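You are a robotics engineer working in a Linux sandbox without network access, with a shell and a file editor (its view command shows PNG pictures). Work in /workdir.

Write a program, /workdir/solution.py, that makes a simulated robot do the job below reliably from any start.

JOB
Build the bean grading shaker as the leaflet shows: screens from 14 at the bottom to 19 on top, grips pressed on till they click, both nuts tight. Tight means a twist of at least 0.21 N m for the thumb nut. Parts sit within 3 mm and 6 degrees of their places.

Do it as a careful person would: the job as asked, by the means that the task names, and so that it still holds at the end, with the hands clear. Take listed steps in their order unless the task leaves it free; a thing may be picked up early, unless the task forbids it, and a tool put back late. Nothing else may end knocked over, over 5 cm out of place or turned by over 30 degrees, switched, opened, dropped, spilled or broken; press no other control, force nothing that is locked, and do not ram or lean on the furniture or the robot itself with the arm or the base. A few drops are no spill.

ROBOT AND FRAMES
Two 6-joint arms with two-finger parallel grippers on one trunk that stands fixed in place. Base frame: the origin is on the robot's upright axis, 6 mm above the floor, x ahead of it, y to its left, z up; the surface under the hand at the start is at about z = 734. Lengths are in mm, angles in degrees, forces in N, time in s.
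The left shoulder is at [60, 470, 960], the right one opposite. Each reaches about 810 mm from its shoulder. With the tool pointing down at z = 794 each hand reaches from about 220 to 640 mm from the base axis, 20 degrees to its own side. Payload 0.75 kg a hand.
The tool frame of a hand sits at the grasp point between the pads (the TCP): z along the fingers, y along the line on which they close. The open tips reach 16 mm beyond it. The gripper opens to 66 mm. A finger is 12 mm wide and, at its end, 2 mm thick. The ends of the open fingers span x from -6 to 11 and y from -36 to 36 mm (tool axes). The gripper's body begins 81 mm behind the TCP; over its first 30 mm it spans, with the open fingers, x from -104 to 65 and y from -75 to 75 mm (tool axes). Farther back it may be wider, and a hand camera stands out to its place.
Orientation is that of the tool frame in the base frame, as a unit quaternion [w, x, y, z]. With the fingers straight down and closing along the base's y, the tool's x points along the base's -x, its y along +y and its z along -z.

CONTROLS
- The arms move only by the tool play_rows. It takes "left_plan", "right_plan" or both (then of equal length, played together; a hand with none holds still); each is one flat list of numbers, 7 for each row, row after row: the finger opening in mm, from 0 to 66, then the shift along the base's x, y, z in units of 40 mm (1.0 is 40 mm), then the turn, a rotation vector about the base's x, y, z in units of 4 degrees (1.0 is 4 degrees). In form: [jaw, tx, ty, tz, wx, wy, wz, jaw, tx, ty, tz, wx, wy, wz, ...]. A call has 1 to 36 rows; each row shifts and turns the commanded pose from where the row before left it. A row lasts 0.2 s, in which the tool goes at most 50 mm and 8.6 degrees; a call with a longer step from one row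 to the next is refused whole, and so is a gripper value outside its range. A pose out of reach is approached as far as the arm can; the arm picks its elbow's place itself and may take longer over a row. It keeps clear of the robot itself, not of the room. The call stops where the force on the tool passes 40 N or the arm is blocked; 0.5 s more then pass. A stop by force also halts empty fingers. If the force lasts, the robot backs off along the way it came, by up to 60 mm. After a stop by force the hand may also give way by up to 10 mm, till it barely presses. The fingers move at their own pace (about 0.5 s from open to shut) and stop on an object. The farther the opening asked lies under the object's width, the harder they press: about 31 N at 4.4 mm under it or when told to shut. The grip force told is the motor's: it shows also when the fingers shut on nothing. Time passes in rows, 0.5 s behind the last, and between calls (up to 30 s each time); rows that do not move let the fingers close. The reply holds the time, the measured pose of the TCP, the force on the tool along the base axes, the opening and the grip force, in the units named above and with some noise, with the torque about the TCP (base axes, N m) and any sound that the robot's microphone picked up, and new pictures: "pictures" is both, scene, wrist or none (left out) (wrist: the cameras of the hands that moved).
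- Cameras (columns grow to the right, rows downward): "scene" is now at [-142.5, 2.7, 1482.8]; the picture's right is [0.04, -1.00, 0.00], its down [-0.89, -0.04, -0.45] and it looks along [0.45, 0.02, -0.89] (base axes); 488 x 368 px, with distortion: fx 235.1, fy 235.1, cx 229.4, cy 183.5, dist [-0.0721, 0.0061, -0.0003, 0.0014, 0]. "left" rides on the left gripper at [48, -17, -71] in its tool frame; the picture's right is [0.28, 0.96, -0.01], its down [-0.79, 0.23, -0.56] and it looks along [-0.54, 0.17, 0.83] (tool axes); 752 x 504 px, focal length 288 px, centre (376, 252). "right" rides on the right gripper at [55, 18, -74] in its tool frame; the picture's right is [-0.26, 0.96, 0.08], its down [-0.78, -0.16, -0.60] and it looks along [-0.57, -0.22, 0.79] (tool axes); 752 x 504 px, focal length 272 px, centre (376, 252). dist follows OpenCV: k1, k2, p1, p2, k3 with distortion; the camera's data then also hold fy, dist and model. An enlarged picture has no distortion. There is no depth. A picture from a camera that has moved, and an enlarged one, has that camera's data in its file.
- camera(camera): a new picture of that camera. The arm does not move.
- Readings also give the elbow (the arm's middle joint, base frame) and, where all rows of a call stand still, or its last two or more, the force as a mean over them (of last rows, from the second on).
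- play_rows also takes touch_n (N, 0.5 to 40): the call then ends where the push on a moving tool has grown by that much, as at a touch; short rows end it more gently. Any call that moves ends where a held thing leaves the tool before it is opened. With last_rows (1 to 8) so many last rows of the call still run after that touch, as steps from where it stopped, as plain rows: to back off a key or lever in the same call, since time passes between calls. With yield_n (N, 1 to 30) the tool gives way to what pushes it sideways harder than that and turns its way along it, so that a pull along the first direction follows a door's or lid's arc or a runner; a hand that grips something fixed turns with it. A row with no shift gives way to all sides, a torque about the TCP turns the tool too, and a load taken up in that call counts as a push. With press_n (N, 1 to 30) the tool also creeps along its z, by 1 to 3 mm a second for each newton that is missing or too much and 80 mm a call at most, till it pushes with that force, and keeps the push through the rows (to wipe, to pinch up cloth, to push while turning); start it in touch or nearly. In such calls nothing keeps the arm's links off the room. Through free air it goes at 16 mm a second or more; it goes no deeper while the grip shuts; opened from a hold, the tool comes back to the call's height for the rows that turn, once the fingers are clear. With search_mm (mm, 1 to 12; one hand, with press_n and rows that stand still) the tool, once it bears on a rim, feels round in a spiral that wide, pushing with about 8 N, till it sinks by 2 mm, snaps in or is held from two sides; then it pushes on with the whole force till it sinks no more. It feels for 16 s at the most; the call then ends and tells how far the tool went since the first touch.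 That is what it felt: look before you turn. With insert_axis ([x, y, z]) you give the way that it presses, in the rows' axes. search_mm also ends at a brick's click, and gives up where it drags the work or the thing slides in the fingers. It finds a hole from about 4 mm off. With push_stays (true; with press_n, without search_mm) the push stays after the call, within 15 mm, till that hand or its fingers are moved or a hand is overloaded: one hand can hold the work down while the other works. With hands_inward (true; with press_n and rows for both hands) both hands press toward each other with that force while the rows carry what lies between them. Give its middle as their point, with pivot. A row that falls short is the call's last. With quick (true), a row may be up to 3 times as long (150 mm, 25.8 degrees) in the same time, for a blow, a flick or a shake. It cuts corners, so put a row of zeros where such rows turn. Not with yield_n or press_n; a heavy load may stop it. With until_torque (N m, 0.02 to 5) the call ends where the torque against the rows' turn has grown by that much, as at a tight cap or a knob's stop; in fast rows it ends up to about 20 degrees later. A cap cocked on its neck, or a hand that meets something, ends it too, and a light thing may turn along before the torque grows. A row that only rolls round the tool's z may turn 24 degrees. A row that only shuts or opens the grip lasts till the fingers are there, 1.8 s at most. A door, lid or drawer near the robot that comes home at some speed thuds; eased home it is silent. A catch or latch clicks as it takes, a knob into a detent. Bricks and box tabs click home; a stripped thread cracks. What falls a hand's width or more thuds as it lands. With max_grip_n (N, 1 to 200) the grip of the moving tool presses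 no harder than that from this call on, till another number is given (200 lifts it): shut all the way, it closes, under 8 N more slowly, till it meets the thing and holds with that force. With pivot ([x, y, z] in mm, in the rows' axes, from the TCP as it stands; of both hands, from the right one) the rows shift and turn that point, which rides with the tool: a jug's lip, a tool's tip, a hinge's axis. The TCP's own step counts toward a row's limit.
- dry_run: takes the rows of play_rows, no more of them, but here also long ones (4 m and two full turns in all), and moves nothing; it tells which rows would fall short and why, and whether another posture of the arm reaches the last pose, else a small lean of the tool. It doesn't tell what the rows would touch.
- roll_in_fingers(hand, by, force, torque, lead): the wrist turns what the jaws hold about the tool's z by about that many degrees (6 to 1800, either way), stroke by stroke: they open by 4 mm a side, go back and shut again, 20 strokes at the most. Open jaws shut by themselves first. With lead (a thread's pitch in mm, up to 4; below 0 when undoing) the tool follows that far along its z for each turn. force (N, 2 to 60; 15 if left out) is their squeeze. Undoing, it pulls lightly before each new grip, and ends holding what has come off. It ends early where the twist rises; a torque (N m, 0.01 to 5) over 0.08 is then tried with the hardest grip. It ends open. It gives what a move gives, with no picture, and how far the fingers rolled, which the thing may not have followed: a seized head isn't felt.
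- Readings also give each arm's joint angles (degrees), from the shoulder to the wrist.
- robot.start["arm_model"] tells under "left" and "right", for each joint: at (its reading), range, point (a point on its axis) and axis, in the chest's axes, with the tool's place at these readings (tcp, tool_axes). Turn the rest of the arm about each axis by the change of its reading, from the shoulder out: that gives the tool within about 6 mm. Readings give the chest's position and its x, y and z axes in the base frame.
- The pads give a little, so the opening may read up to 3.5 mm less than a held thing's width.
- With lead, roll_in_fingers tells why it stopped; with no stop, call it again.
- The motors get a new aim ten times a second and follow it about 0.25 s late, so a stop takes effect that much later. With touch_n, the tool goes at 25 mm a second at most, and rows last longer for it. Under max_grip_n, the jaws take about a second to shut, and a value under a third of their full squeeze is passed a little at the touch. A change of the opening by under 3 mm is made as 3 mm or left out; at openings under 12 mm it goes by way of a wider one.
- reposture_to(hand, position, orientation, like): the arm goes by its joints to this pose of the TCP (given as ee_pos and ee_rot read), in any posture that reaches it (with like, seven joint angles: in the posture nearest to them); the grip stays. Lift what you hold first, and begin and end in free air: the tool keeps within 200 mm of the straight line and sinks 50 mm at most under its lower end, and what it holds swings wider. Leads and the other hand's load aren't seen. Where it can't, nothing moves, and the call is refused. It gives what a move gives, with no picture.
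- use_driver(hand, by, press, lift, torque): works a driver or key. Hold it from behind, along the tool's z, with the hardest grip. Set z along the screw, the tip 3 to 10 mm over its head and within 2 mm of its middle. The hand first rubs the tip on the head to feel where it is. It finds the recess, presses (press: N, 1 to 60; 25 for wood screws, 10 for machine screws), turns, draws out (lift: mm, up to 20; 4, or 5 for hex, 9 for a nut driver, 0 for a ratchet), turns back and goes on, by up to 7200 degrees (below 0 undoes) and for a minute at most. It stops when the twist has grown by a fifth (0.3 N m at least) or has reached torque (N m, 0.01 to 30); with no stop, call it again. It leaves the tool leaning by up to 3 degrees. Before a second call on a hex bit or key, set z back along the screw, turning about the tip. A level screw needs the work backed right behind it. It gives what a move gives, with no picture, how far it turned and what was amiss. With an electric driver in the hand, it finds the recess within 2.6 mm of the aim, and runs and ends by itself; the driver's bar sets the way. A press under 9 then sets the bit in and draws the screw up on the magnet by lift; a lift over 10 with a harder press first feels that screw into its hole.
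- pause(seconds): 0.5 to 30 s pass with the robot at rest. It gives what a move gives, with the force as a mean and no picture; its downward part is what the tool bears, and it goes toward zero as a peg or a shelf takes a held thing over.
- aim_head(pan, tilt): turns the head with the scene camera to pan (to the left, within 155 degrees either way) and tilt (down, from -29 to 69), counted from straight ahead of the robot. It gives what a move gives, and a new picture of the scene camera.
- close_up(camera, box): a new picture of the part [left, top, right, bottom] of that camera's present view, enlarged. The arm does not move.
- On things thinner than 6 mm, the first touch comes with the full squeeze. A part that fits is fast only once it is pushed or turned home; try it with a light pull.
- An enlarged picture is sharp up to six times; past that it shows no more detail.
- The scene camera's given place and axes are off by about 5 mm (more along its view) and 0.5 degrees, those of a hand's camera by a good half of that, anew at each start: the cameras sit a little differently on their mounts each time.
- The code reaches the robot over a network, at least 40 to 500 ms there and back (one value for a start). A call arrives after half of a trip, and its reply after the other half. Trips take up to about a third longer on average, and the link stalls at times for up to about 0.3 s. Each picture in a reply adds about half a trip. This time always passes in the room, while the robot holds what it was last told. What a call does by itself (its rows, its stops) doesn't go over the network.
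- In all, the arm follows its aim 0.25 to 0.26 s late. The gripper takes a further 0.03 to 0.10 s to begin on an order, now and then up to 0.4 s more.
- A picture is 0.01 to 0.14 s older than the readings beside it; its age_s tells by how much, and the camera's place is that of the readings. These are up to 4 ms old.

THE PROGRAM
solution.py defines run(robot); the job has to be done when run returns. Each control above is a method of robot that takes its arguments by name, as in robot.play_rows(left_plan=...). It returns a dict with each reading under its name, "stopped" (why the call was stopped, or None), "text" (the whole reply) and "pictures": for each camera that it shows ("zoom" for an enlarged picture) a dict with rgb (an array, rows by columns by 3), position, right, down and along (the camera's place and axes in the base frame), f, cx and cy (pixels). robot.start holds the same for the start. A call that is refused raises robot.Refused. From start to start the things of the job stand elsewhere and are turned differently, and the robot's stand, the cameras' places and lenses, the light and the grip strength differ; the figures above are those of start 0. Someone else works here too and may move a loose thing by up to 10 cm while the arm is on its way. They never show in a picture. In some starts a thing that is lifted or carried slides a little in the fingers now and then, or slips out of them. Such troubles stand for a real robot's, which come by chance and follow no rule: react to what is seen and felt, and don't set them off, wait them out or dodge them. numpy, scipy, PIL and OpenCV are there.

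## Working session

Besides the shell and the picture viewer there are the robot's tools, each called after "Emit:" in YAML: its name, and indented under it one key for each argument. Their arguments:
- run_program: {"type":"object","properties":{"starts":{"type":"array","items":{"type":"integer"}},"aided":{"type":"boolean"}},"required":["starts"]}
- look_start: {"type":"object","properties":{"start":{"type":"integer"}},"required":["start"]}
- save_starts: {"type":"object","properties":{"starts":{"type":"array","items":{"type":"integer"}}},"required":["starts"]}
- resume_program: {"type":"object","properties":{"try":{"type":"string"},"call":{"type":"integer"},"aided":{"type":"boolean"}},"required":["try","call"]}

Start 0 reads:
time: 0.0
left_ee_pos: [342.3, 91.7, 1016.7]
left_ee_rot: [-0.004, 0.0, 1.0, 0.005]
left_ft_force: [-0.2, -1.2, 0.6]
left_moment: [0.02, 0.0, -0.02]
left_gripper_width: 66.1
left_finger_force: 0.0
left_joint angles: [53.3, 23.6, 0.0, 65.4, 0.0, 91.8, 53.3]
left_elbow: [164.0, 330.0, 1211.0]
right_ee_pos: [410.7, -248.1, 1031.9]
right_ee_rot: [-0.005, -0.001, 1.0, -0.004]
right_ft_force: [0.0, 0.0, 0.0]
right_moment: [0.01, -0.02, -0.01]
right_gripper_width: 66.1
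right_finger_force: 0.0
right_joint angles: [32.3, 11.5, 0.0, 80.5, 0.0, 88.8, 32.2]
right_elbow: [159.8, -406.9, 1242.0]
chest position: [-0.0, -0.1, 960.1]
chest axes: [[1.0, 0.0, 0.0], [0.0, 1.0, 0.0], [0.0, 0.0, 1.0]]
head pan, tilt: [2.4, 63.2]
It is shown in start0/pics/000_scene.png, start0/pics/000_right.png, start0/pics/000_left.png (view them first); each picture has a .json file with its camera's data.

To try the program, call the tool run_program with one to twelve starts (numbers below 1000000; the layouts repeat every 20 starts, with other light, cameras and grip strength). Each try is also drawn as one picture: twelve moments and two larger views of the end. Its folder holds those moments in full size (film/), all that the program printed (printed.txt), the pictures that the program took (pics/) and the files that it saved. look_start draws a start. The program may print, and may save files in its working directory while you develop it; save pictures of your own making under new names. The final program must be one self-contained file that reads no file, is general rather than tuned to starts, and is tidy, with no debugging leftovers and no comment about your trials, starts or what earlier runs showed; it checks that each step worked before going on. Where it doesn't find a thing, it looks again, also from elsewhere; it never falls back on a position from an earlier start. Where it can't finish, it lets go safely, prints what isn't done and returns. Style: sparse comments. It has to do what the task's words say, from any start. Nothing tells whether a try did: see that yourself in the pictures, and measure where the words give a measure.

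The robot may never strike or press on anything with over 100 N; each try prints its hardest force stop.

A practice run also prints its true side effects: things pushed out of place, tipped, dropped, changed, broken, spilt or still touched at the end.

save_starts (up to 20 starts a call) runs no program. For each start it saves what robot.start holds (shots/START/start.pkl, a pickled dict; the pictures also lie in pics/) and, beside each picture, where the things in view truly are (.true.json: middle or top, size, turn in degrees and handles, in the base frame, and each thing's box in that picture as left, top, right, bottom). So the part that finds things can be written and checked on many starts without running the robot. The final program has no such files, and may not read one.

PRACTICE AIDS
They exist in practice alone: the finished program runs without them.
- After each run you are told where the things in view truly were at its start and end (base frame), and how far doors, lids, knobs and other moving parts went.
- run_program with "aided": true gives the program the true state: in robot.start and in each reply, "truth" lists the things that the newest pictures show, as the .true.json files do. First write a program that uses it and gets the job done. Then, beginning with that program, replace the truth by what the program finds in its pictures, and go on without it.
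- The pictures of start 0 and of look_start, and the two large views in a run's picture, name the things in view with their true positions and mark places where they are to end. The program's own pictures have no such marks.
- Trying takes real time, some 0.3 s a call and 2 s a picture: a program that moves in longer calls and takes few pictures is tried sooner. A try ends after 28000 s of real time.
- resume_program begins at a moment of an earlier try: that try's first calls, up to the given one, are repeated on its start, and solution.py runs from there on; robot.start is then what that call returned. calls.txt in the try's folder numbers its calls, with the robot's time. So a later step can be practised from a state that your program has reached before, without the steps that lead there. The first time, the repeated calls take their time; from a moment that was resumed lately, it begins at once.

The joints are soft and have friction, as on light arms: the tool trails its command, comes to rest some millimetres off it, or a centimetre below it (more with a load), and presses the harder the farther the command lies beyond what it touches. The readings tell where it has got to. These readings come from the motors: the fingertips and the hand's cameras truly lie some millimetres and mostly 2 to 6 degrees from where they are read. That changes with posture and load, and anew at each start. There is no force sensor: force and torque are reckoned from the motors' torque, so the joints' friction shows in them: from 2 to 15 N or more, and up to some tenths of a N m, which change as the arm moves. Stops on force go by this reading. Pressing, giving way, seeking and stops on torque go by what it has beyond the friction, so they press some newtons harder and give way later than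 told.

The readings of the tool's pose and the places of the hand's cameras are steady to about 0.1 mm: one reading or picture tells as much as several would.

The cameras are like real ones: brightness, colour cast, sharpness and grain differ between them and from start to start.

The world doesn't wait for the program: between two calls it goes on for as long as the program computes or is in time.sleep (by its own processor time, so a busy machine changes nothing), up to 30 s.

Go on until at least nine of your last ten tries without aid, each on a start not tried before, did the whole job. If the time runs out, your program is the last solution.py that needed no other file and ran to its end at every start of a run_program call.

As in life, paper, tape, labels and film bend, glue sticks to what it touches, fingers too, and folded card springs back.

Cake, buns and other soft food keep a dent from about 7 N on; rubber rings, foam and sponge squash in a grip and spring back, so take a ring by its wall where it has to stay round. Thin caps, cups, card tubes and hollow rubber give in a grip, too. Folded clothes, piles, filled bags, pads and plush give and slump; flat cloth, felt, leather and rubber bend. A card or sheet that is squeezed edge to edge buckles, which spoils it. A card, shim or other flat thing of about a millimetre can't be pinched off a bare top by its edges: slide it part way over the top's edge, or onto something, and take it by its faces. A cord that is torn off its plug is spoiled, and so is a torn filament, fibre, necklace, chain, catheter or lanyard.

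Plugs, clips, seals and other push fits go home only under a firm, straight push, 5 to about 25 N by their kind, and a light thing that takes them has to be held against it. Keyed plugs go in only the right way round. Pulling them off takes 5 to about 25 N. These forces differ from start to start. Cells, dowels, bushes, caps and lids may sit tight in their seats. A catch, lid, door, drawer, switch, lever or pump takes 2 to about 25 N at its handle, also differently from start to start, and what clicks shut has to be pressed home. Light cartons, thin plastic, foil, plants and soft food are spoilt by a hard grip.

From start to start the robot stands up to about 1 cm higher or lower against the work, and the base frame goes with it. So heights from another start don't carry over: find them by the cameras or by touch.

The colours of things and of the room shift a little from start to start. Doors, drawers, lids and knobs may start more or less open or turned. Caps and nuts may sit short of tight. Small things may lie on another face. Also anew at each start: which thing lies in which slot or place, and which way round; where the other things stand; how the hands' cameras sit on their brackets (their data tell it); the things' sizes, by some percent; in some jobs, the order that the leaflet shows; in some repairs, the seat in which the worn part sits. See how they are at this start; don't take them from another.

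```bash
cd /workdir && ls -laR . | head -50 && for f in start0/pics/*.json; do echo $f; cat $f; echo; done; nproc; free -g; python3 -c "import cv2, numpy, scipy; print(cv2.__version__, numpy.__version__, scipy.__version__)"
```

```text
.:
total 16
drwxr-xr-x  4 agent agent 4096 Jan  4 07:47 .
drwxr-xr-x 22 root  root  4096 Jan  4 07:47 ..
drwxr-xr-x  2 agent agent 4096 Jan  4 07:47 pics
drwxr-xr-x  3 agent agent 4096 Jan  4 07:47 start0

./pics:
total 8
drwxr-xr-x 2 agent agent 4096 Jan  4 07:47 .
drwxr-xr-x 4 agent agent 4096 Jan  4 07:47 ..

./start0:
total 12
drwxr-xr-x 3 agent agent 4096 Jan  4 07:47 .
drwxr-xr-x 4 agent agent 4096 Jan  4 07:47 ..
drwxr-xr-x 2 agent agent 4096 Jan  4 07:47 pics

./start0/pics:
total 1400
drwxr-xr-x 2 agent agent   4096 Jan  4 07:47 .
drwxr-xr-x 3 agent agent   4096 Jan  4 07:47 ..
-rw-r--r-- 1 agent agent    191 Jan  1  1970 000_left.json
-rw-r--r-- 1 agent agent 548798 Jan  1  1970 000_left.png
-rw-r--r-- 1 agent agent    198 Jan  1  1970 000_right.json
-rw-r--r-- 1 agent agent 573718 Jan  1  1970 000_right.png
-rw-r--r-- 1 agent agent    274 Jan  1  1970 000_scene.json
-rw-r--r-- 1 agent agent 286455 Jan  1  1970 000_scene.png
start0/pics/000_left.json
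{"position": [293.9, 74.2, 1088.2], "right": [-0.2838, 0.9586, 0.0266], "down": [0.7985, 0.2208, 0.56], "along": [0.531, 0.1801, -0.828], "f": 287.5, "cx": 376.0, "cy": 252.0, "age_s": 0.024}
start0/pics/000_right.json
{"position": [356.1, -229.7, 1106.5], "right": [0.2544, 0.9631, -0.0876], "down": [0.7871, -0.1536, 0.5974], "along": [0.5619, -0.221, -0.7972], "f": 272.2, "cx": 376.0, "cy": 252.0, "age_s": 0.021}
start0/pics/000_scene.json
{"position": [-142.5, 2.7, 1482.8], "right": [0.0418, -0.9991, 0.0], "down": [-0.8916, -0.0373, -0.4512], "along": [0.4508, 0.0189, -0.8924], "f": 235.1, "cx": 229.4, "cy": 183.5, "fy": 235.1, "dist": [-0.0721, 0.0061, -0.0003, 0.0014, 0], "model": "radial", "age_s": 0.044}
2
               total        used        free      shared  buff/cache   available
Mem:               3           0           3           0           0           3
Swap:              0           0           0
4.12.0 2.3.5 1.16.1
```

View /workdir/start0/pics/000_scene.png

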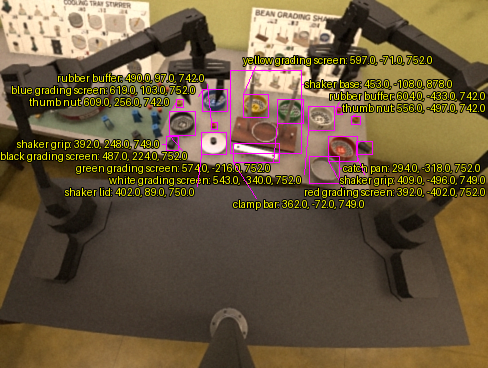

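View /workdir/start0/pics/000_right.png

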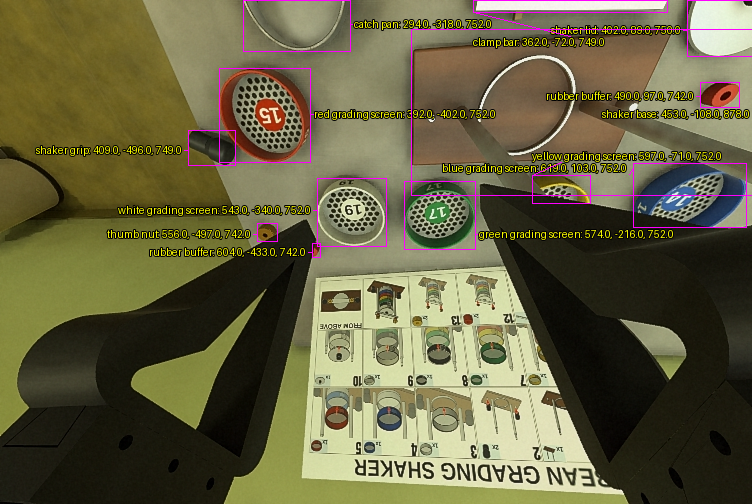

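View /workdir/start0/pics/000_left.png

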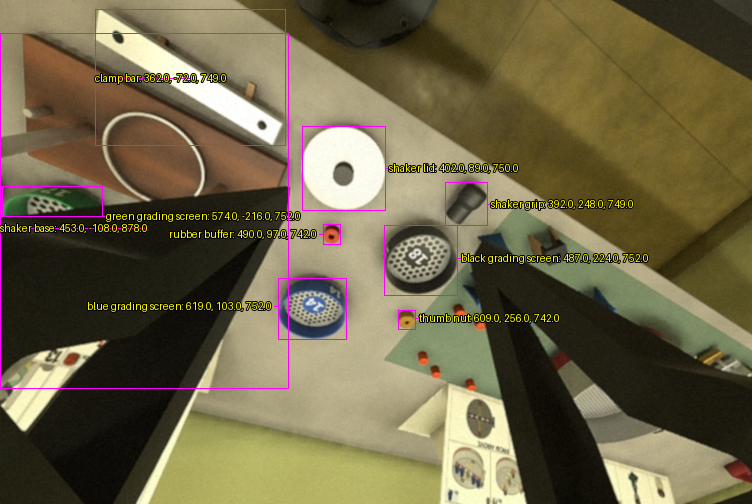

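Emit:
save_starts:
  starts: [0,1,2,3,4,5,6,7,8,9,10,11,12,13,14,15,16,17,18,19]

```text
shots/0: start.pkl, pics/000_scene.true.json, pics/000_right.true.json, pics/000_left.true.json
shots/1: start.pkl, pics/000_scene.true.json, pics/000_right.true.json, pics/000_left.true.json
shots/2: start.pkl, pics/000_scene.true.json, pics/000_right.true.json, pics/000_left.true.json
shots/3: start.pkl, pics/000_scene.true.json, pics/000_right.true.json, pics/000_left.true.json
shots/4: start.pkl, pics/000_scene.true.json, pics/000_right.true.json, pics/000_left.true.json
shots/5: start.pkl, pics/000_scene.true.json, pics/000_right.true.json, pics/000_left.true.json
shots/6: start.pkl, pics/000_scene.true.json, pics/000_right.true.json, pics/000_left.true.json
shots/7: start.pkl, pics/000_scene.true.json, pics/000_right.true.json, pics/000_left.true.json
shots/8: start.pkl, pics/000_scene.true.json, pics/000_right.true.json, pics/000_left.true.json
shots/9: start.pkl, pics/000_scene.true.json, pics/000_right.true.json, pics/000_left.true.json
shots/10: start.pkl, pics/000_scene.true.json, pics/000_right.true.json, pics/000_left.true.json
shots/11: start.pkl, pics/000_scene.true.json, pics/000_right.true.json, pics/000_left.true.json
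shots/12: start.pkl, pics/000_scene.true.json, pics/000_right.true.json, pics/000_left.true.json
shots/13: start.pkl, pics/000_scene.true.json, pics/000_right.true.json, pics/000_left.true.json
shots/14: start.pkl, pics/000_scene.true.json, pics/000_right.true.json, pics/000_left.true.json
shots/15: start.pkl, pics/000_scene.true.json, pics/000_right.true.json, pics/000_left.true.json
shots/16: start.pkl, pics/000_scene.true.json, pics/000_right.true.json, pics/000_left.true.json
shots/17: start.pkl, pics/000_scene.true.json, pics/000_right.true.json, pics/000_left.true.json
shots/18: start.pkl, pics/000_scene.true.json, pics/000_right.true.json, pics/000_left.true.json
shots/19: start.pkl, pics/000_scene.true.json, pics/000_right.true.json, pics/000_left.true.json
```

```bash
cd /workdir && ls shots/0 shots/0/pics && cat shots/0/pics/000_scene.true.json && python3 -c "
import pickle
d=pickle.load(open('shots/0/start.pkl','rb'))
for k,v in d.items():
    if k=='pictures':
        for c,p in v.items():
            print(c,{a:(b if a!='rgb' else b.shape) for a,b in p.items()})
    else: print(k,v)
"
```

```text
shots/0:
pics
start.pkl

shots/0/pics:
000_left.json
000_left.png
000_left.true.json
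000_right.json
000_right.png
000_right.true.json
000_scene.json
000_scene.png
000_scene.true.json
{"time_s": 0.0, "things": [{"name": "catch pan", "centre": [294.0, -318.0, 752.0], "size": [99.0, 99.0, 36.0], "yaw": -164.0, "tilt": 0, "foot_top_z": [734.0, 770.0], "box": [309, 156, 339, 183]}, {"name": "blue grading screen", "centre": [619.0, 103.0, 752.0], "size": [99.0, 99.0, 36.0], "yaw": -118.0, "tilt": 0, "foot_top_z": [734.0, 770.0], "box": [202, 89, 227, 111]}, {"name": "red grading screen", "centre": [392.0, -402.0, 752.0], "size": [99.0, 99.0, 36.0], "yaw": -101.0, "tilt": 0, "foot_top_z": [734.0, 770.0], "box": [328, 136, 357, 161]}, {"name": "yellow grading screen", "centre": [597.0, -71.0, 752.0], "size": [99.0, 99.0, 36.0], "yaw": -127.0, "tilt": 0, "foot_top_z": [734.0, 770.0], "box": [243, 94, 268, 117]}, {"name": "green grading screen", "centre": [574.0, -216.0, 752.0], "size": [99.0, 99.0, 36.0], "yaw": -89.0, "tilt": 0, "foot_top_z": [734.0, 770.0], "box": [277, 99, 303, 123]}, {"name": "black grading screen", "centre": [487.0, 224.0, 752.0], "size": [99.0, 99.0, 36.0], "yaw": -119.0, "tilt": 0, "foot_top_z": [734.0, 770.0], "box": [169, 111, 195, 135]}, {"name": "white grading screen", "centre": [543.0, -340.0, 752.0], "size": [99.0, 99.0, 36.0], "yaw": -98.0, "tilt": 0, "foot_top_z": [734.0, 770.0], "box": [308, 106, 334, 130]}, {"name": "shaker lid", "centre": [402.0, 89.0, 750.0], "size": [99.0, 99.0, 32.0], "yaw": -110.0, "tilt": 0, "foot_top_z": [734.0, 766.0], "box": [201, 132, 226, 154]}, {"name": "clamp bar", "centre": [362.0, -72.0, 749.0], "size": [169.0, 26.0, 14.0], "yaw": -104.0, "tilt": 0, "foot_top_z": [742.0, 756.0], "box": [233, 143, 279, 162]}, {"name": "rubber buffer", "centre": [490.0, 97.0, 742.0], "size": [22.0, 22.0, 16.0], "yaw":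 -22.0, "tilt": 0, "foot_top_z": [734.0, 750.0], "box": [211, 122, 217, 129]}, {"name": "rubber buffer", "centre": [604.0, -433.0, 742.0], "size": [22.0, 22.0, 16.0], "yaw": 111.0, "tilt": 0, "foot_top_z": [734.0, 750.0], "box": [336, 107, 342, 114]}, {"name": "thumb nut", "centre": [609.0, 256.0, 742.0], "size": [28.0, 28.0, 16.0], "yaw": -86.0, "tilt": 0, "foot_top_z": [734.0, 750.0], "box": [176, 99, 183, 107]}, {"name": "shaker grip", "centre": [392.0, 248.0, 749.0], "size": [32.0, 32.0, 50.0], "yaw": -11.0, "tilt": 84, "foot_top_z": [731.0, 767.0], "box": [166, 136, 178, 150]}, {"name": "thumb nut", "centre": [556.0, -497.0, 742.0], "size": [28.0, 28.0, 16.0], "yaw": -180.0, "tilt": 0, "foot_top_z": [734.0, 750.0], "box": [351, 116, 360, 124]}, {"name": "shaker grip", "centre": [409.0, -496.0, 749.0], "size": [32.0, 32.0, 50.0], "yaw": -127.0, "tilt": 84, "foot_top_z": [731.0, 767.0], "box": [356, 141, 372, 154]}, {"name": "shaker base", "centre": [453.0, -108.0, 878.0], "size": [248.0, 124.0, 289.0], "yaw": -100.0, "tilt": 0, "foot_top_z": [734.0, 1022.0], "box": [230, 70, 301, 153]}]}stopped None
text time: 0.0
left_ee_pos: [342.3, 91.7, 1016.7]
left_ee_rot: [-0.004, 0.0, 1.0, 0.005]
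left_ft_force: [-0.2, -1.2, 0.6]
left_moment: [0.02, 0.0, -0.02]
left_gripper_width: 66.1
left_finger_force: 0.0
left_joint angles: [53.3, 23.6, 0.0, 65.4, 0.0, 91.8, 53.3]
left_elbow: [164.0, 330.0, 1211.0]
right_ee_pos: [410.7, -248.1, 1031.9]
right_ee_rot: [-0.005, -0.001, 1.0, -0.004]
right_ft_force: [0.0, 0.0, 0.0]
right_moment: [0.01, -0.02, -0.01]
right_gripper_width: 66.1
right_finger_force: 0.0
right_joint angles: [32.3, 11.5, 0.0, 80.5, 0.0, 88.8, 32.2]
right_elbow: [159.8, -406.9, 1242.0]
chest position: [-0.0, -0.1, 960.1]
chest axes: [[1.0, 0.0, 0.0], [0.0, 1.0, 0.0], [0.0, 0.0, 1.0]]
head pan, tilt: [2.4, 63.2]
time 0.0
left_ee_pos [342.3, 91.7, 1016.7]
left_ee_rot [-0.004, 0.0, 1.0, 0.005]
left_ft_force [-0.2, -1.2, 0.6]
left_moment [0.02, 0.0, -0.02]
left_gripper_width 66.1
left_finger_force 0.0
left_joint angles [53.3, 23.6, 0.0, 65.4, 0.0, 91.8, 53.3]
left_elbow [164.0, 330.0, 1211.0]
right_ee_pos [410.7, -248.1, 1031.9]
right_ee_rot [-0.005, -0.001, 1.0, -0.004]
right_ft_force [0.0, 0.0, 0.0]
right_moment [0.01, -0.02, -0.01]
right_gripper_width 66.1
right_finger_force 0.0
right_joint angles [32.3, 11.5, 0.0, 80.5, 0.0, 88.8, 32.2]
right_elbow [159.8, -406.9, 1242.0]
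chest position [-0.0, -0.1, 960.1]
chest axes [[1.0, 0.0, 0.0], [0.0, 1.0, 0.0], [0.0, 0.0, 1.0]]
head pan, tilt [2.4, 63.2]
scene {'position': array([-142.5,    2.7, 1482.8]), 'right': array([ 0.0418, -0.9991,  0.    ]), 'down': array([-0.8916, -0.0373, -0.4512]), 'along': array([ 0.4508,  0.0189, -0.8924]), 'f': 235.1, 'cx': 229.4, 'cy': 183.5, 'fy': 235.1, 'dist': array([-0.0721,  0.0061, -0.0003,  0.0014,  0.    ]), 'model': 'radial', 'age_s': 0.044, 'rgb': (368, 488, 3)}
right {'position': array([ 356.1, -229.7, 1106.5]), 'right': array([ 0.2544,  0.9631, -0.0876]), 'down': array([ 0.7871, -0.1536,  0.5974]), 'along': array([ 0.5619, -0.221 , -0.7972]), 'f': 272.2, 'cx': 376.0, 'cy': 252.0, 'age_s': 0.021, 'rgb': (504, 752, 3)}
left {'position': array([ 293.9,   74.2, 1088.2]), 'right': array([-0.2838,  0.9586,  0.0266]), 'down': array([0.7985, 0.2208, 0.56  ]), 'along': array([ 0.531 ,  0.1801, -0.828 ]), 'f': 287.5, 'cx': 376.0, 'cy': 252.0, 'age_s': 0.024, 'rgb': (504, 752, 3)}
arm_model {'left': {'at': [53.3, 23.59, 0.0, 65.4, -0.03, 91.77, 53.25], 'range': [[-175.0, 175.0], [-104.0, 70.0], [0.0, 0.0], [2.0, 178.0], [-175.0, 175.0], [-105.0, 126.0], [-175.0, 175.0]], 'point': [[60.0, 470.0, -48.0], [60.0, 470.0, 0.0], [60.0, 470.0, 0.0], [164.4, 330.0, 251.1], [283.9, 169.7, 254.6], [343.7, 89.5, 256.4], [342.9, 90.7, 151.6]], 'axis': [[0.0, 0.0, -1.0], [0.8017, 0.5977, 0.0], [0.0, 0.0, 0.0], [0.8017, 0.5977, 0.0], [-0.5976, 0.8016, -0.0176], [0.8017, 0.5977, 0.0006], [0.0075, -0.0111, 0.9999]], 'slides': [False, False, False, False, False, False, False], 'tcp': [342.2, 91.7, 56.6], 'tool_axes': [[-1.0, -0.0001, 0.0067], [0.0, 0.9999, 0.0111], [-0.0067, 0.0111, -0.9999]]}, 'right': {'at': [32.33, 11.51, 0.0, 80.49, -0.05, 88.84, 32.16], 'range': [[-175.0, 175.0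], [-104.0, 70.0], [0.0, 0.0], [2.0, 178.0], [-175.0, 175.0], [-105.0, 126.0], [-175.0, 175.0]], 'point': [[60.0, -470.0, -48.1], [60.0, -470.0, 0.0], [60.0, -470.0, 0.0], [159.9, -406.8, 282.1], [328.8, -299.9, 275.1], [413.2, -246.4, 271.6], [412.0, -247.3, 166.8]], 'axis': [[0.0, 0.0, 1.0], [-0.5348, 0.845, 0.0], [0.0, 0.0, 0.0], [-0.5348, 0.845, 0.0], [0.8445, 0.5345, -0.035], [-0.5348, 0.845, -0.0008], [-0.0121, -0.0086, -0.9999]], 'slides': [False, False, False, False, False, False, False], 'tcp': [410.9, -248.1, 71.9], 'tool_axes': [[-0.9999, -0.0021, 0.0113], [-0.0022, 1.0, -0.0086], [-0.0113, -0.0086, -0.9999]]}}
```

```bash
cd /workdir && python3 -c "
import json,pickle,numpy as np,cv2
for s in range(20):
    t=json.load(open(f'shots/{s}/pics/000_scene.true.json'))['things']
    d=pickle.load(open(f'shots/{s}/start.pkl','rb'))
    print('==',s,len(t),d['left_ee_pos'],d['right_ee_pos'],d['head pan, tilt'],d['chest position'])
    print('; '.join('%s %s y%d t%d s%s'%(x['name'].replace(' grading screen','').replace('shaker ','').replace('rubber ','').replace('thumb ',''),[int(v) for v in x['centre']],x['yaw'],x['tilt'],int(x['size'][0])) for x in t))
"
python3 -c "
import pickle,numpy as np,cv2
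for g in range(2):
  ims=[]
  for s in range(g*10,g*10+10):
    d=pickle.load(open(f'/workdir/shots/{s}/start.pkl','rb'))
    im=d['pictures']['scene']['rgb'][0:230,40:460,::-1]
    im=cv2.resize(im,None,fx=1.6,fy=1.6,interpolation=cv2.INTER_CUBIC)
    cv2.putText(im,str(s),(5,25),0,1,(0,0,255),2)
    ims.append(im)
  ims+= [ims[0]*0]*2
  cv2.imwrite(f'/tmp/m{g}.png',np.vstack([np.hstack(ims[i*3:i*3+3]) for i in range(4)]))
"
```

```text
== 0 16 [342.3, 91.7, 1016.7] [410.7, -248.1, 1031.9] [2.4, 63.2] [-0.0, -0.1, 960.1]
catch pan [294, -318, 752] y-164 t0 s99; blue [619, 103, 752] y-118 t0 s99; red [392, -402, 752] y-101 t0 s99; yellow [597, -71, 752] y-127 t0 s99; green [574, -216, 752] y-89 t0 s99; black [487, 224, 752] y-119 t0 s99; white [543, -340, 752] y-98 t0 s99; lid [402, 89, 750] y-110 t0 s99; clamp bar [362, -72, 749] y-104 t0 s169; buffer [490, 97, 742] y-22 t0 s22; buffer [604, -433, 742] y111 t0 s22; nut [609, 256, 742] y-86 t0 s28; grip [392, 248, 749] y-11 t84 s32; nut [556, -497, 742] y-180 t0 s28; grip [409, -496, 749] y-127 t84 s32; base [453, -108, 878] y-100 t0 s248
== 1 16 [377.1, 180.8, 1011.4] [397.8, -127.1, 960.3] [-9.4, 62.4] [0.0, -0.0, 959.9]
catch pan [358, -210, 747] y-59 t0 s93; blue [548, 178, 747] y-112 t0 s93; red [521, -380, 747] y-34 t0 s93; yellow [598, 74, 747] y-91 t0 s93; green [577, -87, 747] y79 t0 s93; black [427, 285, 747] y-80 t0 s93; white [506, -251, 747] y-117 t0 s93; lid [310, 224, 745] y-103 t0 s93; clamp bar [324, -58, 745] y98 t0 s158; buffer [561, 361, 738] y-115 t0 s20; buffer [642, -202, 738] y-4 t0 s20; nut [468, 153, 738] y-22 t0 s26; grip [306, 340, 745] y112 t84 s30; nut [648, -322, 738] y26 t0 s26; grip [318, -370, 745] y30 t84 s30; base [426, -26, 865] y-88 t0 s232
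== 2 16 [395.1, 286.4, 1001.2] [283.1, -60.0, 1063.0] [-1.9, 57.9] [0.1, 0.1, 960.1]
catch pan [314, -234, 755] y11 t0 s98; blue [552, 238, 755] y-78 t0 s98; red [484, -313, 755] y-146 t0 s98; yellow [541, 123, 755] y-100 t0 s98; green [581, -45, 755] y-104 t0 s98; black [436, 368, 755] y32 t0 s98; white [481, -175, 755] y-83 t0 s98; lid [313, 283, 753] y66 t0 s98; clamp bar [279, 24, 752] y-98 t0 s167; buffer [599, 322, 745] y106 t0 s22; buffer [578, -197, 745] y134 t0 s22; nut [572, 403, 745] y-104 t0 s28; grip [299, 427, 752] y49 t84 s31; nut [616, -297, 745] y-162 t0 s28; grip [328, -339, 752] y18 t84 s31; stirring paddle [447, 497, 765] y-48 t0 s38
== 3 16 [385.9, 255.4, 1059.5] [275.6, -90.7, 1055.8] [-2.1, 60.7] [-0.1, -0.2, 959.9]
catch pan [349, -172, 766] y-68 t0 s98; blue [589, 189, 766] y-113 t0 s98; red [386, -356, 766] y17 t0 s98; yellow [558, 55, 766] y79 t0 s98; green [577, -69, 766] y-106 t0 s98; black [495, 324, 766] y-72 t0 s98; white [493, -172, 766] y-100 t0 s98; lid [349, 233, 765] y-83 t0 s98; clamp bar [315, 71, 763] y-107 t0 s167; buffer [603, 308, 757] y146 t0 s22; buffer [567, -303, 757] y-99 t0 s22; nut [581, 385, 757] y-14 t0 s28; grip [457, 406, 764] y4 t84 s31; nut [526, -304, 757] y-90 t0 s28; grip [280, -330, 764] y-85 t84 s31; wooden ribs [306, 50, 753] y-102 t0 s94
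== 4 16 [346.3, 76.9, 1029.5] [350.1, -228.2, 1070.1] [-1.8, 61.0] [0.1, -0.1, 960.1]
catch pan [320, -316, 766] y-71 t0 s99; blue [622, 79, 766] y150 t0 s99; red [459, -437, 766] y-82 t0 s99; yellow [588, -76, 766] y-100 t0 s99; green [579, -204, 766] y-112 t0 s99; black [460, 226, 766] y81 t0 s99; white [521, -336, 766] y-97 t0 s99; lid [393, 76, 764] y-87 t0 s99; clamp bar [344, -118, 763] y100 t0 s168; buffer [563, 196, 756] y-166 t0 s22; buffer [554, -422, 756] y110 t0 s22; nut [624, 196, 756] y-92 t0 s28; grip [339, 172, 763] y36 t84 s32; nut [628, -412, 756] y46 t0 s28; grip [323, -516, 763] y-119 t84 s32; base [439, -131, 891] y-95 t0 s247
== 5 16 [370.4, 193.4, 1001.9] [276.5, -86.6, 1072.4] [3.7, 61.0] [0.0, 0.0, 960.0]
catch pan [296, -230, 748] y62 t0 s93; blue [545, 180, 748] y-93 t0 s93; red [408, -318, 748] y50 t0 s93; yellow [579, 48, 748] y69 t0 s93; green [589, -99, 748] y-177 t0 s93; black [405, 323, 748] y-119 t0 s93; white [511, -222, 748] y-88 t0 s93; lid [430, 209, 746] y-111 t0 s93; clamp bar [298, -10, 745] y107 t6 s157; buffer [631, 107, 739] y124 t0 s20; buffer [307, -140, 739] y-98 t0 s20; nut [554, 313, 739] y116 t0 s26; grip [514, 394, 746] y62 t84 s30; nut [493, -371, 739] y-15 t0 s26; grip [267, -346, 746] y-104 t84 s30; base [432, -6, 866] y-102 t0 s231
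== 6 16 [396.9, 302.6, 994.4] [350.7, -49.1, 967.5] [0.2, 56.7] [-0.0, 0.0, 960.1]
catch pan [354, 181, 754] y-87 t0 s98; blue [520, 198, 754] y-97 t0 s98; red [480, -324, 754] y-91 t0 s98; yellow [686, 172, 754] y14 t0 s98; green [624, -55, 754] y-10 t0 s98; black [486, 314, 754] y-90 t0 s98; white [597, -232, 754] y-63 t0 s98; lid [380, -193, 752] y-70 t0 s98; clamp bar [347, 1, 751] y-90 t0 s166; buffer [370, 304, 744] y-146 t0 s22; buffer [391, -355, 744] y-35 t0 s22; nut [496, 426, 744] y31 t0 s27; grip [376, 364, 751] y-109 t84 s31; nut [462, -233, 744] y-90 t0 s27; grip [344, -313, 761] y-70 t0 s31; wooden ribs [346, -13, 740] y-79 t0 s99
== 7 16 [352.2, 226.6, 1037.9] [282.9, -65.4, 1045.5] [3.1, 45.0] [-0.2, -0.1, 960.1]
catch pan [288, -174, 749] y-90 t0 s99; blue [497, 228, 749] y-119 t0 s99; red [454, -285, 749] y-100 t0 s99; yellow [690, 180, 749] y173 t0 s99; green [554, 19, 749] y-87 t0 s99; black [535, 341, 749] y-106 t0 s99; white [553, -193, 749] y-104 t0 s99; lid [355, 267, 747] y-81 t0 s99; clamp bar [308, 62, 745] y-95 t0 s168; buffer [617, 391, 739] y98 t0 s22; buffer [438, -133, 739] y-173 t0 s22; nut [627, 321, 739] y121 t0 s28; grip [429, 351, 746] y-163 t84 s32; nut [563, -306, 739] y128 t0 s28; grip [302, -294, 746] y3 t84 s32; base [423, 39, 875] y-97 t0 s247
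== 8 16 [347.5, 233.0, 1062.1] [346.6, -71.4, 990.2] [12.4, 50.7] [-0.1, -0.0, 960.1]
catch pan [325, -93, 752] y-21 t0 s94; blue [563, 214, 752] y-66 t0 s94; red [362, -238, 752] y-89 t0 s94; yellow [687, 195, 752] y-7 t0 s94; green [616, -55, 752] y-125 t0 s94; black [528, 343, 752] y92 t0 s94; white [497, -214, 752] y-100 t0 s94; lid [351, 222, 750] y-133 t0 s94; clamp bar [330, 93, 749] y85 t0 s159; buffer [379, 89, 742] y-21 t0 s21; buffer [564, -345, 742] y90 t0 s21; nut [689, 292, 742] y76 t0 s26; grip [418, 351, 749] y25 t84 s30; nut [514, -327, 742] y-10 t0 s26; grip [414, -347, 749] y18 t84 s30; base [465, 11, 871] y-97 t0 s234
== 9 16 [305.6, 178.8, 1078.5] [286.4, -44.7, 1058.5] [-0.5, 62.0] [-0.1, -0.0, 960.2]
catch pan [322, 143, 756] y-81 t0 s96; blue [457, 129, 756] y-79 t0 s96; red [524, -374, 756] y-86 t0 s96; yellow [692, 177, 756] y-107 t0 s96; green [623, -86, 756] y-174 t0 s96; black [424, 279, 756] y-93 t0 s96; white [677, -240, 756] y-69 t0 s96; lid [400, -295, 754] y-90 t0 s96; clamp bar [355, -103, 752] y-73 t5 s163; buffer [498, 305, 746] y-167 t0 s21; buffer [582, -275, 746] y113 t0 s21; nut [571, 275, 746] y-48 t0 s27; grip [285, 247, 753] y92 t84 s31; nut [684, -327, 746] y32 t0 s27; grip [518, -276, 753] y-84 t84 s31; wooden ribs [335, -32, 743] y-86 t0 s101
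== 10 16 [346.9, 234.4, 1035.7] [280.1, -75.6, 1062.6] [2.8, 55.0] [0.1, -0.0, 960.0]
catch pan [330, -153, 756] y-89 t0 s93; blue [479, 215, 756] y-89 t0 s93; red [356, -294, 756] y-179 t0 s93; yellow [574, 92, 756] y-105 t0 s93; green [612, -40, 756] y101 t0 s93; black [443, 363, 756] y78 t0 s93; white [438, -168, 756] y-105 t0 s93; lid [348, 227, 754] y-101 t0 s93; clamp bar [323, -1, 753] y69 t0 s158; buffer [683, 209, 747] y70 t0 s20; buffer [527, -98, 747] y-169 t0 s20; nut [696, 418, 747] y-103 t0 s26; grip [363, 443, 753] y63 t84 s30; nut [538, -275, 747] y-125 t0 s26; grip [283, -266, 753] y-106 t84 s30; wooden ribs [311, 19, 743] y-96 t0 s97
== 11 16 [369.6, 196.7, 1026.8] [331.7, -123.1, 1026.8] [-16.5, 56.4] [-0.0, -0.2, 960.0]
catch pan [346, 75, 753] y-79 t0 s93; blue [585, 102, 753] y-92 t0 s93; red [449, -451, 753] y-75 t0 s93; yellow [589, -51, 753] y-82 t0 s93; green [597, -200, 753] y-64 t0 s93; black [413, 231, 753] y-123 t0 s93; white [506, -334, 753] y-112 t0 s93; lid [356, -331, 751] y-54 t0 s93; clamp bar [326, -149, 749] y-122 t5 s158; buffer [721, 226, 744] y14 t0 s20; buffer [592, -497, 744] y-153 t0 s20; nut [580, 281, 744] y-67 t0 s26; grip [316, 236, 751] y20 t84 s30; nut [598, -339, 744] y126 t0 s26; grip [294, -395, 751] y20 t84 s30; base [430, -138, 872] y-97 t0 s233
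== 12 16 [328.4, 133.2, 1050.5] [321.6, -149.0, 1032.6] [0.9, 41.4] [0.1, 0.0, 960.1]
catch pan [369, 100, 758] y-73 t0 s95; blue [599, 156, 758] y-78 t0 s95; red [580, -354, 758] y-91 t0 s95; yellow [490, 118, 758] y-68 t0 s95; green [649, -108, 758] y-63 t0 s95; black [428, 242, 758] y-50 t0 s95; white [651, -240, 758] y-108 t0 s95; lid [463, -298, 756] y-84 t0 s95; clamp bar [386, -45, 755] y93 t0 s161; buffer [591, -26, 748] y-86 t0 s21; buffer [537, -218, 748] y107 t0 s21; nut [521, 345, 748] y-8 t0 s26; grip [308, 265, 755] y18 t84 s30; nut [702, -403, 748] y4 t0 s26; grip [507, -426, 755] y-77 t84 s30; wooden ribs [379, -51, 745] y-84 t0 s103
== 13 16 [386.9, 309.8, 1050.0] [341.2, -91.1, 977.0] [4.2, 42.0] [-0.0, 0.0, 960.0]
catch pan [316, 133, 763] y-94 t0 s98; blue [503, 130, 763] y-88 t0 s98; red [530, -398, 763] y-176 t0 s98; yellow [640, 134, 763] y106 t0 s98; green [614, -130, 763] y-58 t0 s98; black [403, 277, 763] y-105 t0 s98; white [574, -253, 763] y-67 t0 s98; lid [379, -314, 761] y-80 t0 s98; clamp bar [309, -98, 757] y97 t25 s166; buffer [554, 343, 754] y-18 t0 s22; buffer [687, -315, 754] y119 t0 s22; nut [638, 236, 754] y-90 t0 s27; grip [259, 237, 761] y175 t84 s31; nut [609, -361, 754] y-165 t0 s27; grip [473, -256, 761] y176 t84 s31; wooden ribs [336, -83, 750] y-84 t0 s98
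== 14 16 [346.6, 235.0, 1070.4] [290.0, -12.1, 1058.8] [16.0, 54.6] [0.1, -0.0, 960.0]
catch pan [386, -129, 765] y-101 t0 s99; blue [562, 313, 765] y-76 t0 s99; red [485, -215, 765] y-85 t0 s99; yellow [582, 168, 765] y147 t0 s99; green [589, 15, 765] y-72 t0 s99; black [436, 440, 765] y-94 t0 s99; white [597, -103, 765] y-89 t0 s99; lid [316, 264, 763] y-76 t0 s99; clamp bar [310, 45, 761] y-64 t5 s169; buffer [632, 437, 755] y78 t0 s22; buffer [647, -180, 755] y96 t0 s22; nut [513, 418, 755] y-70 t0 s28; grip [312, 404, 762] y53 t84 s32; nut [681, -158, 755] y-76 t0 s28; grip [358, -271, 762] y-137 t84 s32; wooden ribs [326, 78, 751] y-84 t180 s106
== 15 16 [336.5, 249.5, 1071.7] [287.8, -36.8, 1043.7] [6.8, 46.9] [0.1, 0.0, 960.0]
catch pan [334, -160, 757] y-86 t0 s95; blue [437, 296, 757] y-87 t0 s95; red [451, -222, 757] y-98 t0 s95; yellow [586, 143, 757] y-107 t0 s95; green [607, 13, 757] y-93 t0 s95; black [419, 452, 757] y-99 t0 s95; white [558, -115, 757] y-115 t0 s95; lid [317, 262, 755] y-108 t0 s95; clamp bar [322, 30, 755] y101 t0 s161; buffer [562, 328, 748] y155 t0 s21; buffer [543, -193, 748] y131 t0 s21; nut [538, 405, 748] y74 t0 s26; grip [308, 416, 755] y-179 t84 s30; nut [418, -73, 748] y77 t0 s26; grip [346, -243, 755] y-159 t84 s30; wooden ribs [311, 46, 744] y-86 t0 s96
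== 16 16 [360.3, 213.4, 1061.1] [394.8, -137.1, 969.4] [3.8, 42.9] [-0.1, 0.1, 959.8]
catch pan [300, -166, 754] y-90 t0 s98; blue [555, 227, 754] y-95 t0 s98; red [407, -277, 754] y-110 t0 s98; yellow [694, 161, 754] y73 t0 s98; green [604, -35, 754] y-123 t0 s98; black [496, 369, 754] y-165 t0 s98; white [523, -212, 754] y-101 t0 s98; lid [414, 259, 752] y44 t0 s98; clamp bar [295, -15, 751] y-99 t0 s167; buffer [610, 288, 744] y93 t0 s22; buffer [402, -203, 744] y23 t0 s22; nut [638, 379, 744] y-34 t0 s27; grip [351, 374, 752] y119 t84 s31; nut [508, -346, 744] y-150 t0 s27; grip [287, -352, 752] y-143 t84 s31; base [421, 37, 879] y-77 t0 s245
== 17 16 [374.3, 185.7, 1003.6] [335.3, -115.3, 1020.5] [-13.0, 49.9] [0.1, 0.1, 960.1]
catch pan [337, 97, 747] y-97 t0 s95; blue [510, 114, 747] y-97 t0 s95; red [458, -404, 747] y-93 t0 s95; yellow [556, -11, 747] y-80 t0 s95; green [597, -156, 747] y-67 t0 s95; black [401, 271, 747] y-147 t0 s95; white [518, -280, 747] y-82 t0 s95; lid [344, -333, 746] y-76 t0 s95; clamp bar [321, -173, 745] y85 t6 s161; buffer [626, 126, 738] y142 t0 s21; buffer [614, -326, 738] y165 t0 s21; nut [558, 241, 738] y135 t0 s27; grip [268, 282, 745] y173 t84 s30; nut [578, -462, 738] y94 t0 s27; grip [329, -440, 745] y-141 t84 s30; base [428, -99, 868] y-86 t0 s237
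== 18 16 [386.0, 230.1, 1001.7] [344.1, -82.9, 1028.3] [-0.5, 40.0] [0.1, -0.0, 959.9]
catch pan [422, -220, 754] y-81 t0 s96; blue [620, 187, 754] y10 t0 s96; red [403, -353, 754] y-123 t0 s96; yellow [609, 53, 754] y-95 t0 s96; green [601, -80, 754] y-85 t0 s96; black [551, 300, 754] y160 t0 s96; white [591, -242, 754] y-76 t0 s96; lid [425, 183, 752] y-87 t0 s96; clamp bar [359, 12, 750] y-78 t5 s163; buffer [461, 318, 744] y-120 t0 s21; nut [637, 385, 744] y-65 t0 s27; grip [392, 302, 751] y-105 t84 s31; nut [703, -386, 744] y61 t0 s27; grip [308, -354, 751] y107 t84 s31; stirring paddle [395, 403, 763] y-83 t0 s37; base [476, -13, 876] y-93 t0 s240
== 19 16 [276.1, 89.9, 1054.1] [324.3, -142.0, 1015.4] [-4.1, 41.8] [0.1, 0.0, 960.1]
catch pan [312, -286, 755] y91 t0 s93; blue [513, 146, 755] y-97 t0 s93; red [511, -365, 755] y-87 t0 s93; yellow [618, 41, 755] y-100 t0 s93; green [596, -144, 755] y-106 t0 s93; black [584, 276, 755] y-101 t0 s93; white [551, -261, 755] y-104 t0 s93; lid [408, 238, 753] y2 t0 s93; clamp bar [370, 13, 753] y83 t0 s158; buffer [565, -77, 746] y-154 t0 s20; buffer [370, -417, 746] y-61 t0 s20; nut [617, 146, 746] y46 t0 s26; grip [464, 358, 753] y-111 t84 s30; nut [641, -286, 746] y116 t0 s26; grip [422, -355, 753] y15 t84 s30; base [469, -47, 874] y-96 t0 s232
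```

View /tmp/m0.png

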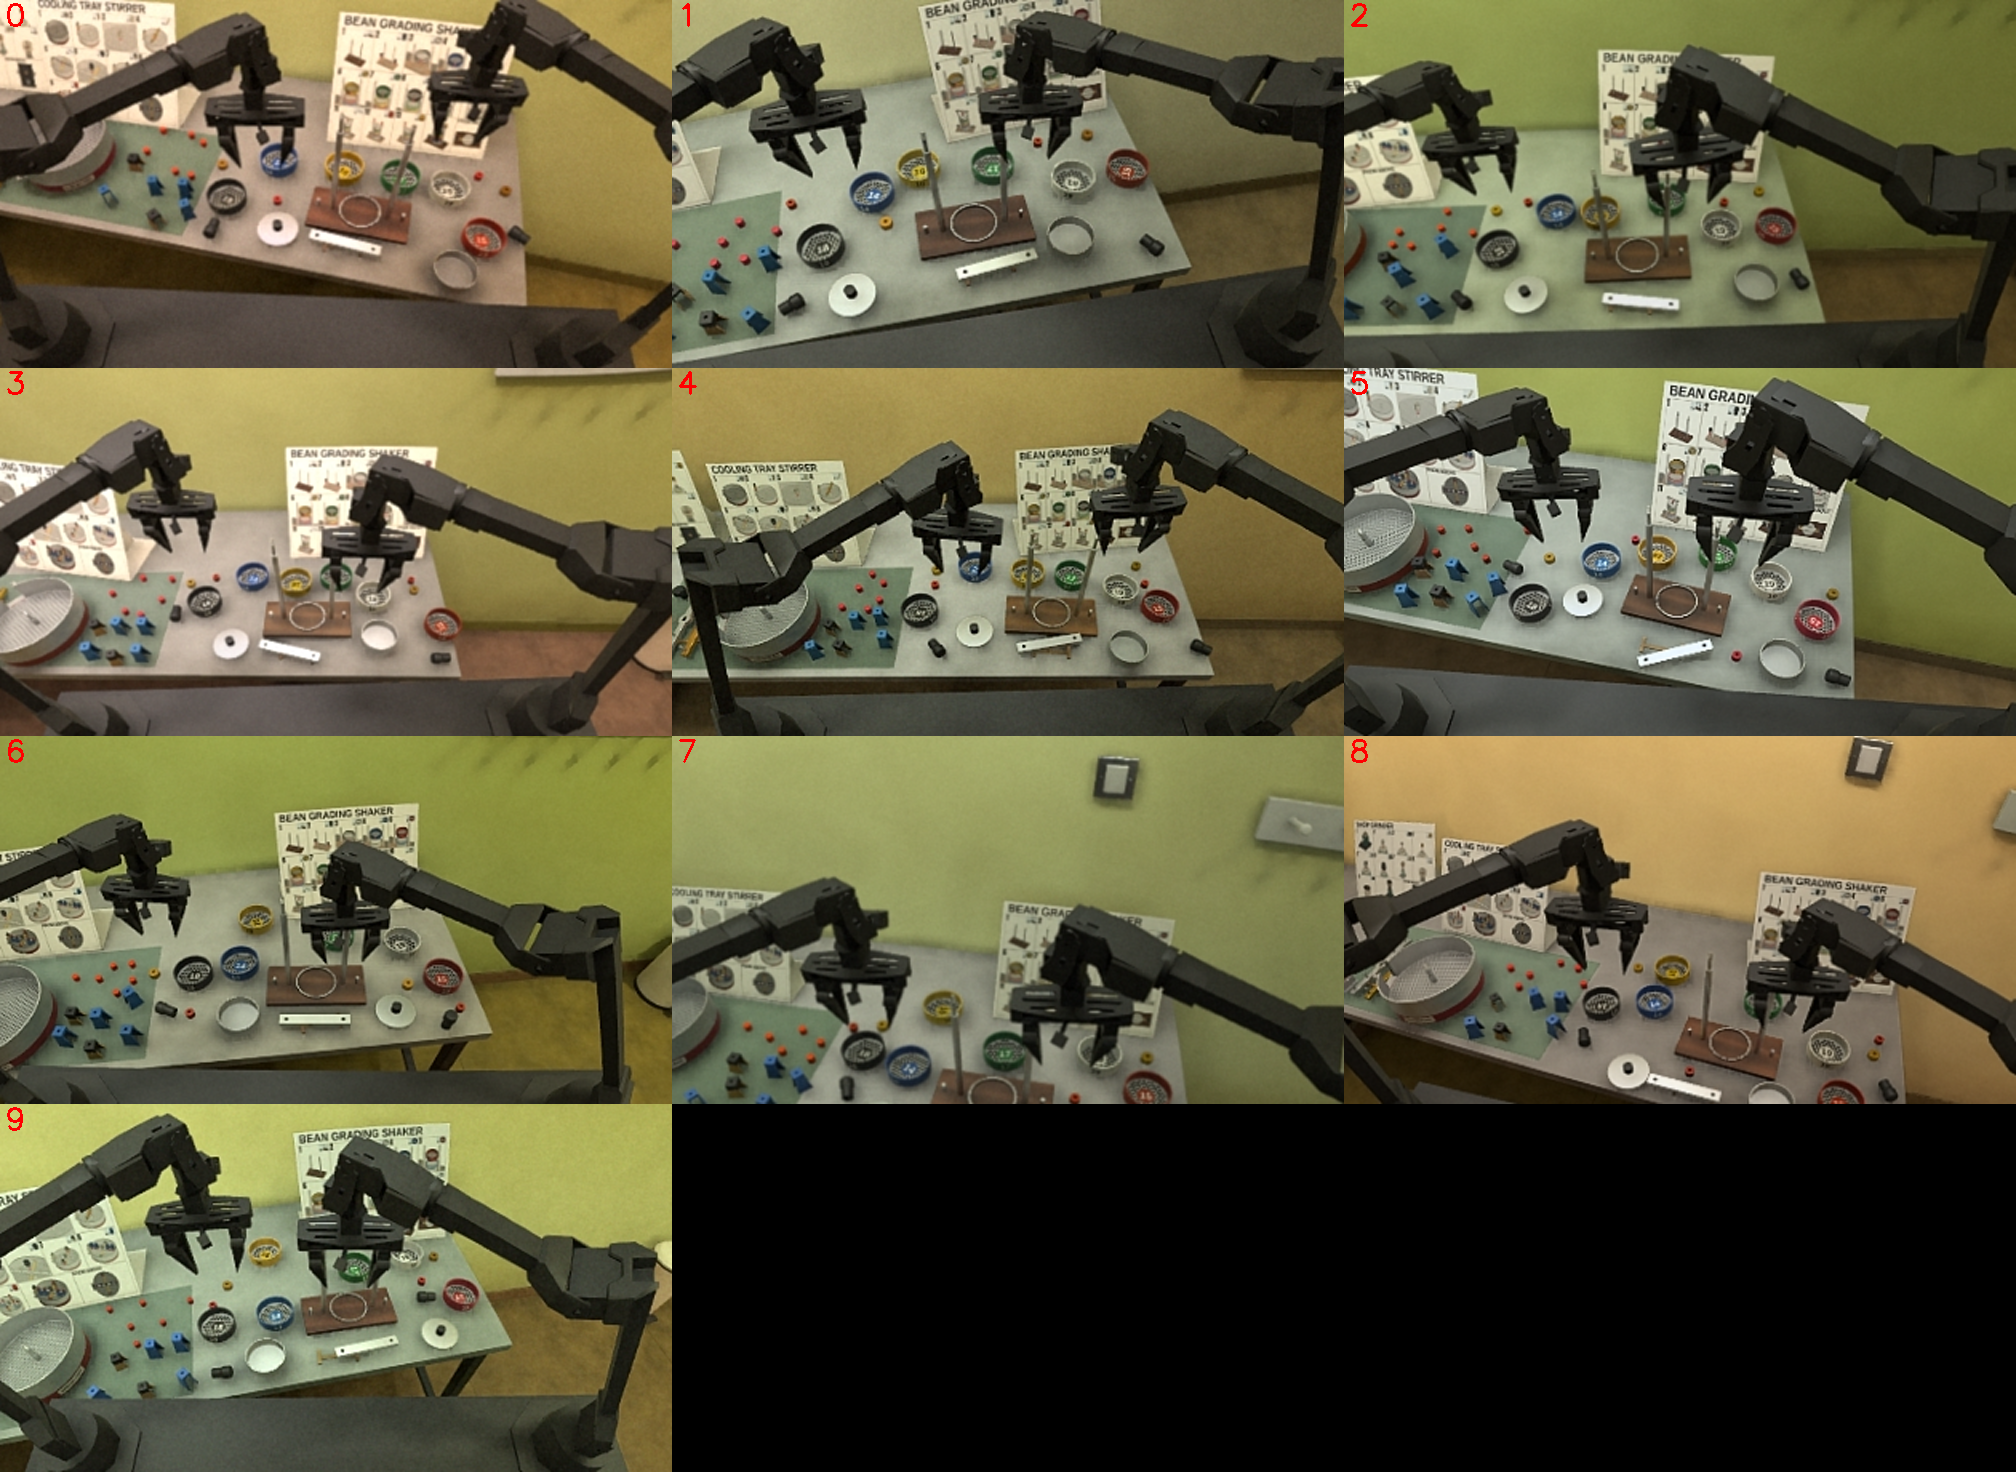

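```bash
cd /workdir && cat > solution.py <<'EOF'
import numpy as np, cv2, pickle
def run(robot):
    s=robot.start
    lp=np.array(s['left_ee_pos']); rp=np.array(s['right_ee_pos'])
    n=12
    dl=(np.array([330,480,1080])-lp)/n/40; dr=(np.array([330,-520,1080])-rp)/n/40
    r=robot.play_rows(left_plan=[66,*dl,0,0,0]*n,right_plan=[66,*dr,0,0,0]*n)
    print(r['text'])
    r=robot.aim_head(pan=-8,tilt=45)
    print(r['text']); print(r.keys())
    p=r['pictures']['scene']
    def proj(X):
        d=np.array(X)-p['position']; z=d@p['along']
        return np.array([p['cx']+p['f']*d@p['right']/z,p['cy']+p['f']*d@p['down']/z])
    for t in r.get('truth',[]): print(t)
    for X,w in [([740,-190,860],45),([740,-110,930],20),([740,-270,930],20),([720,-110,800],20),([700,-270,800],20),([453,-108,800],50),([453,-108,750],20),([453,-30,750],15),([453,-108,1000],30),([392,248,750],15),([362,-72,750],30),([402,89,750],20),([560,-470,750],20),([294,-318,750],20),([392,-402,750],20)]:
        c=proj(X)
        r=robot.close_up(camera='scene',box=[int(c[0]-w*1.33),int(c[1]-w),int(c[0]+w*1.33),int(c[1]+w)])
        z=r['pictures']['zoom']
        print(r['text'],{a:(b if a!='rgb' else b.shape) for a,b in z.items()})
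EOF
```

```text
(no output)
```

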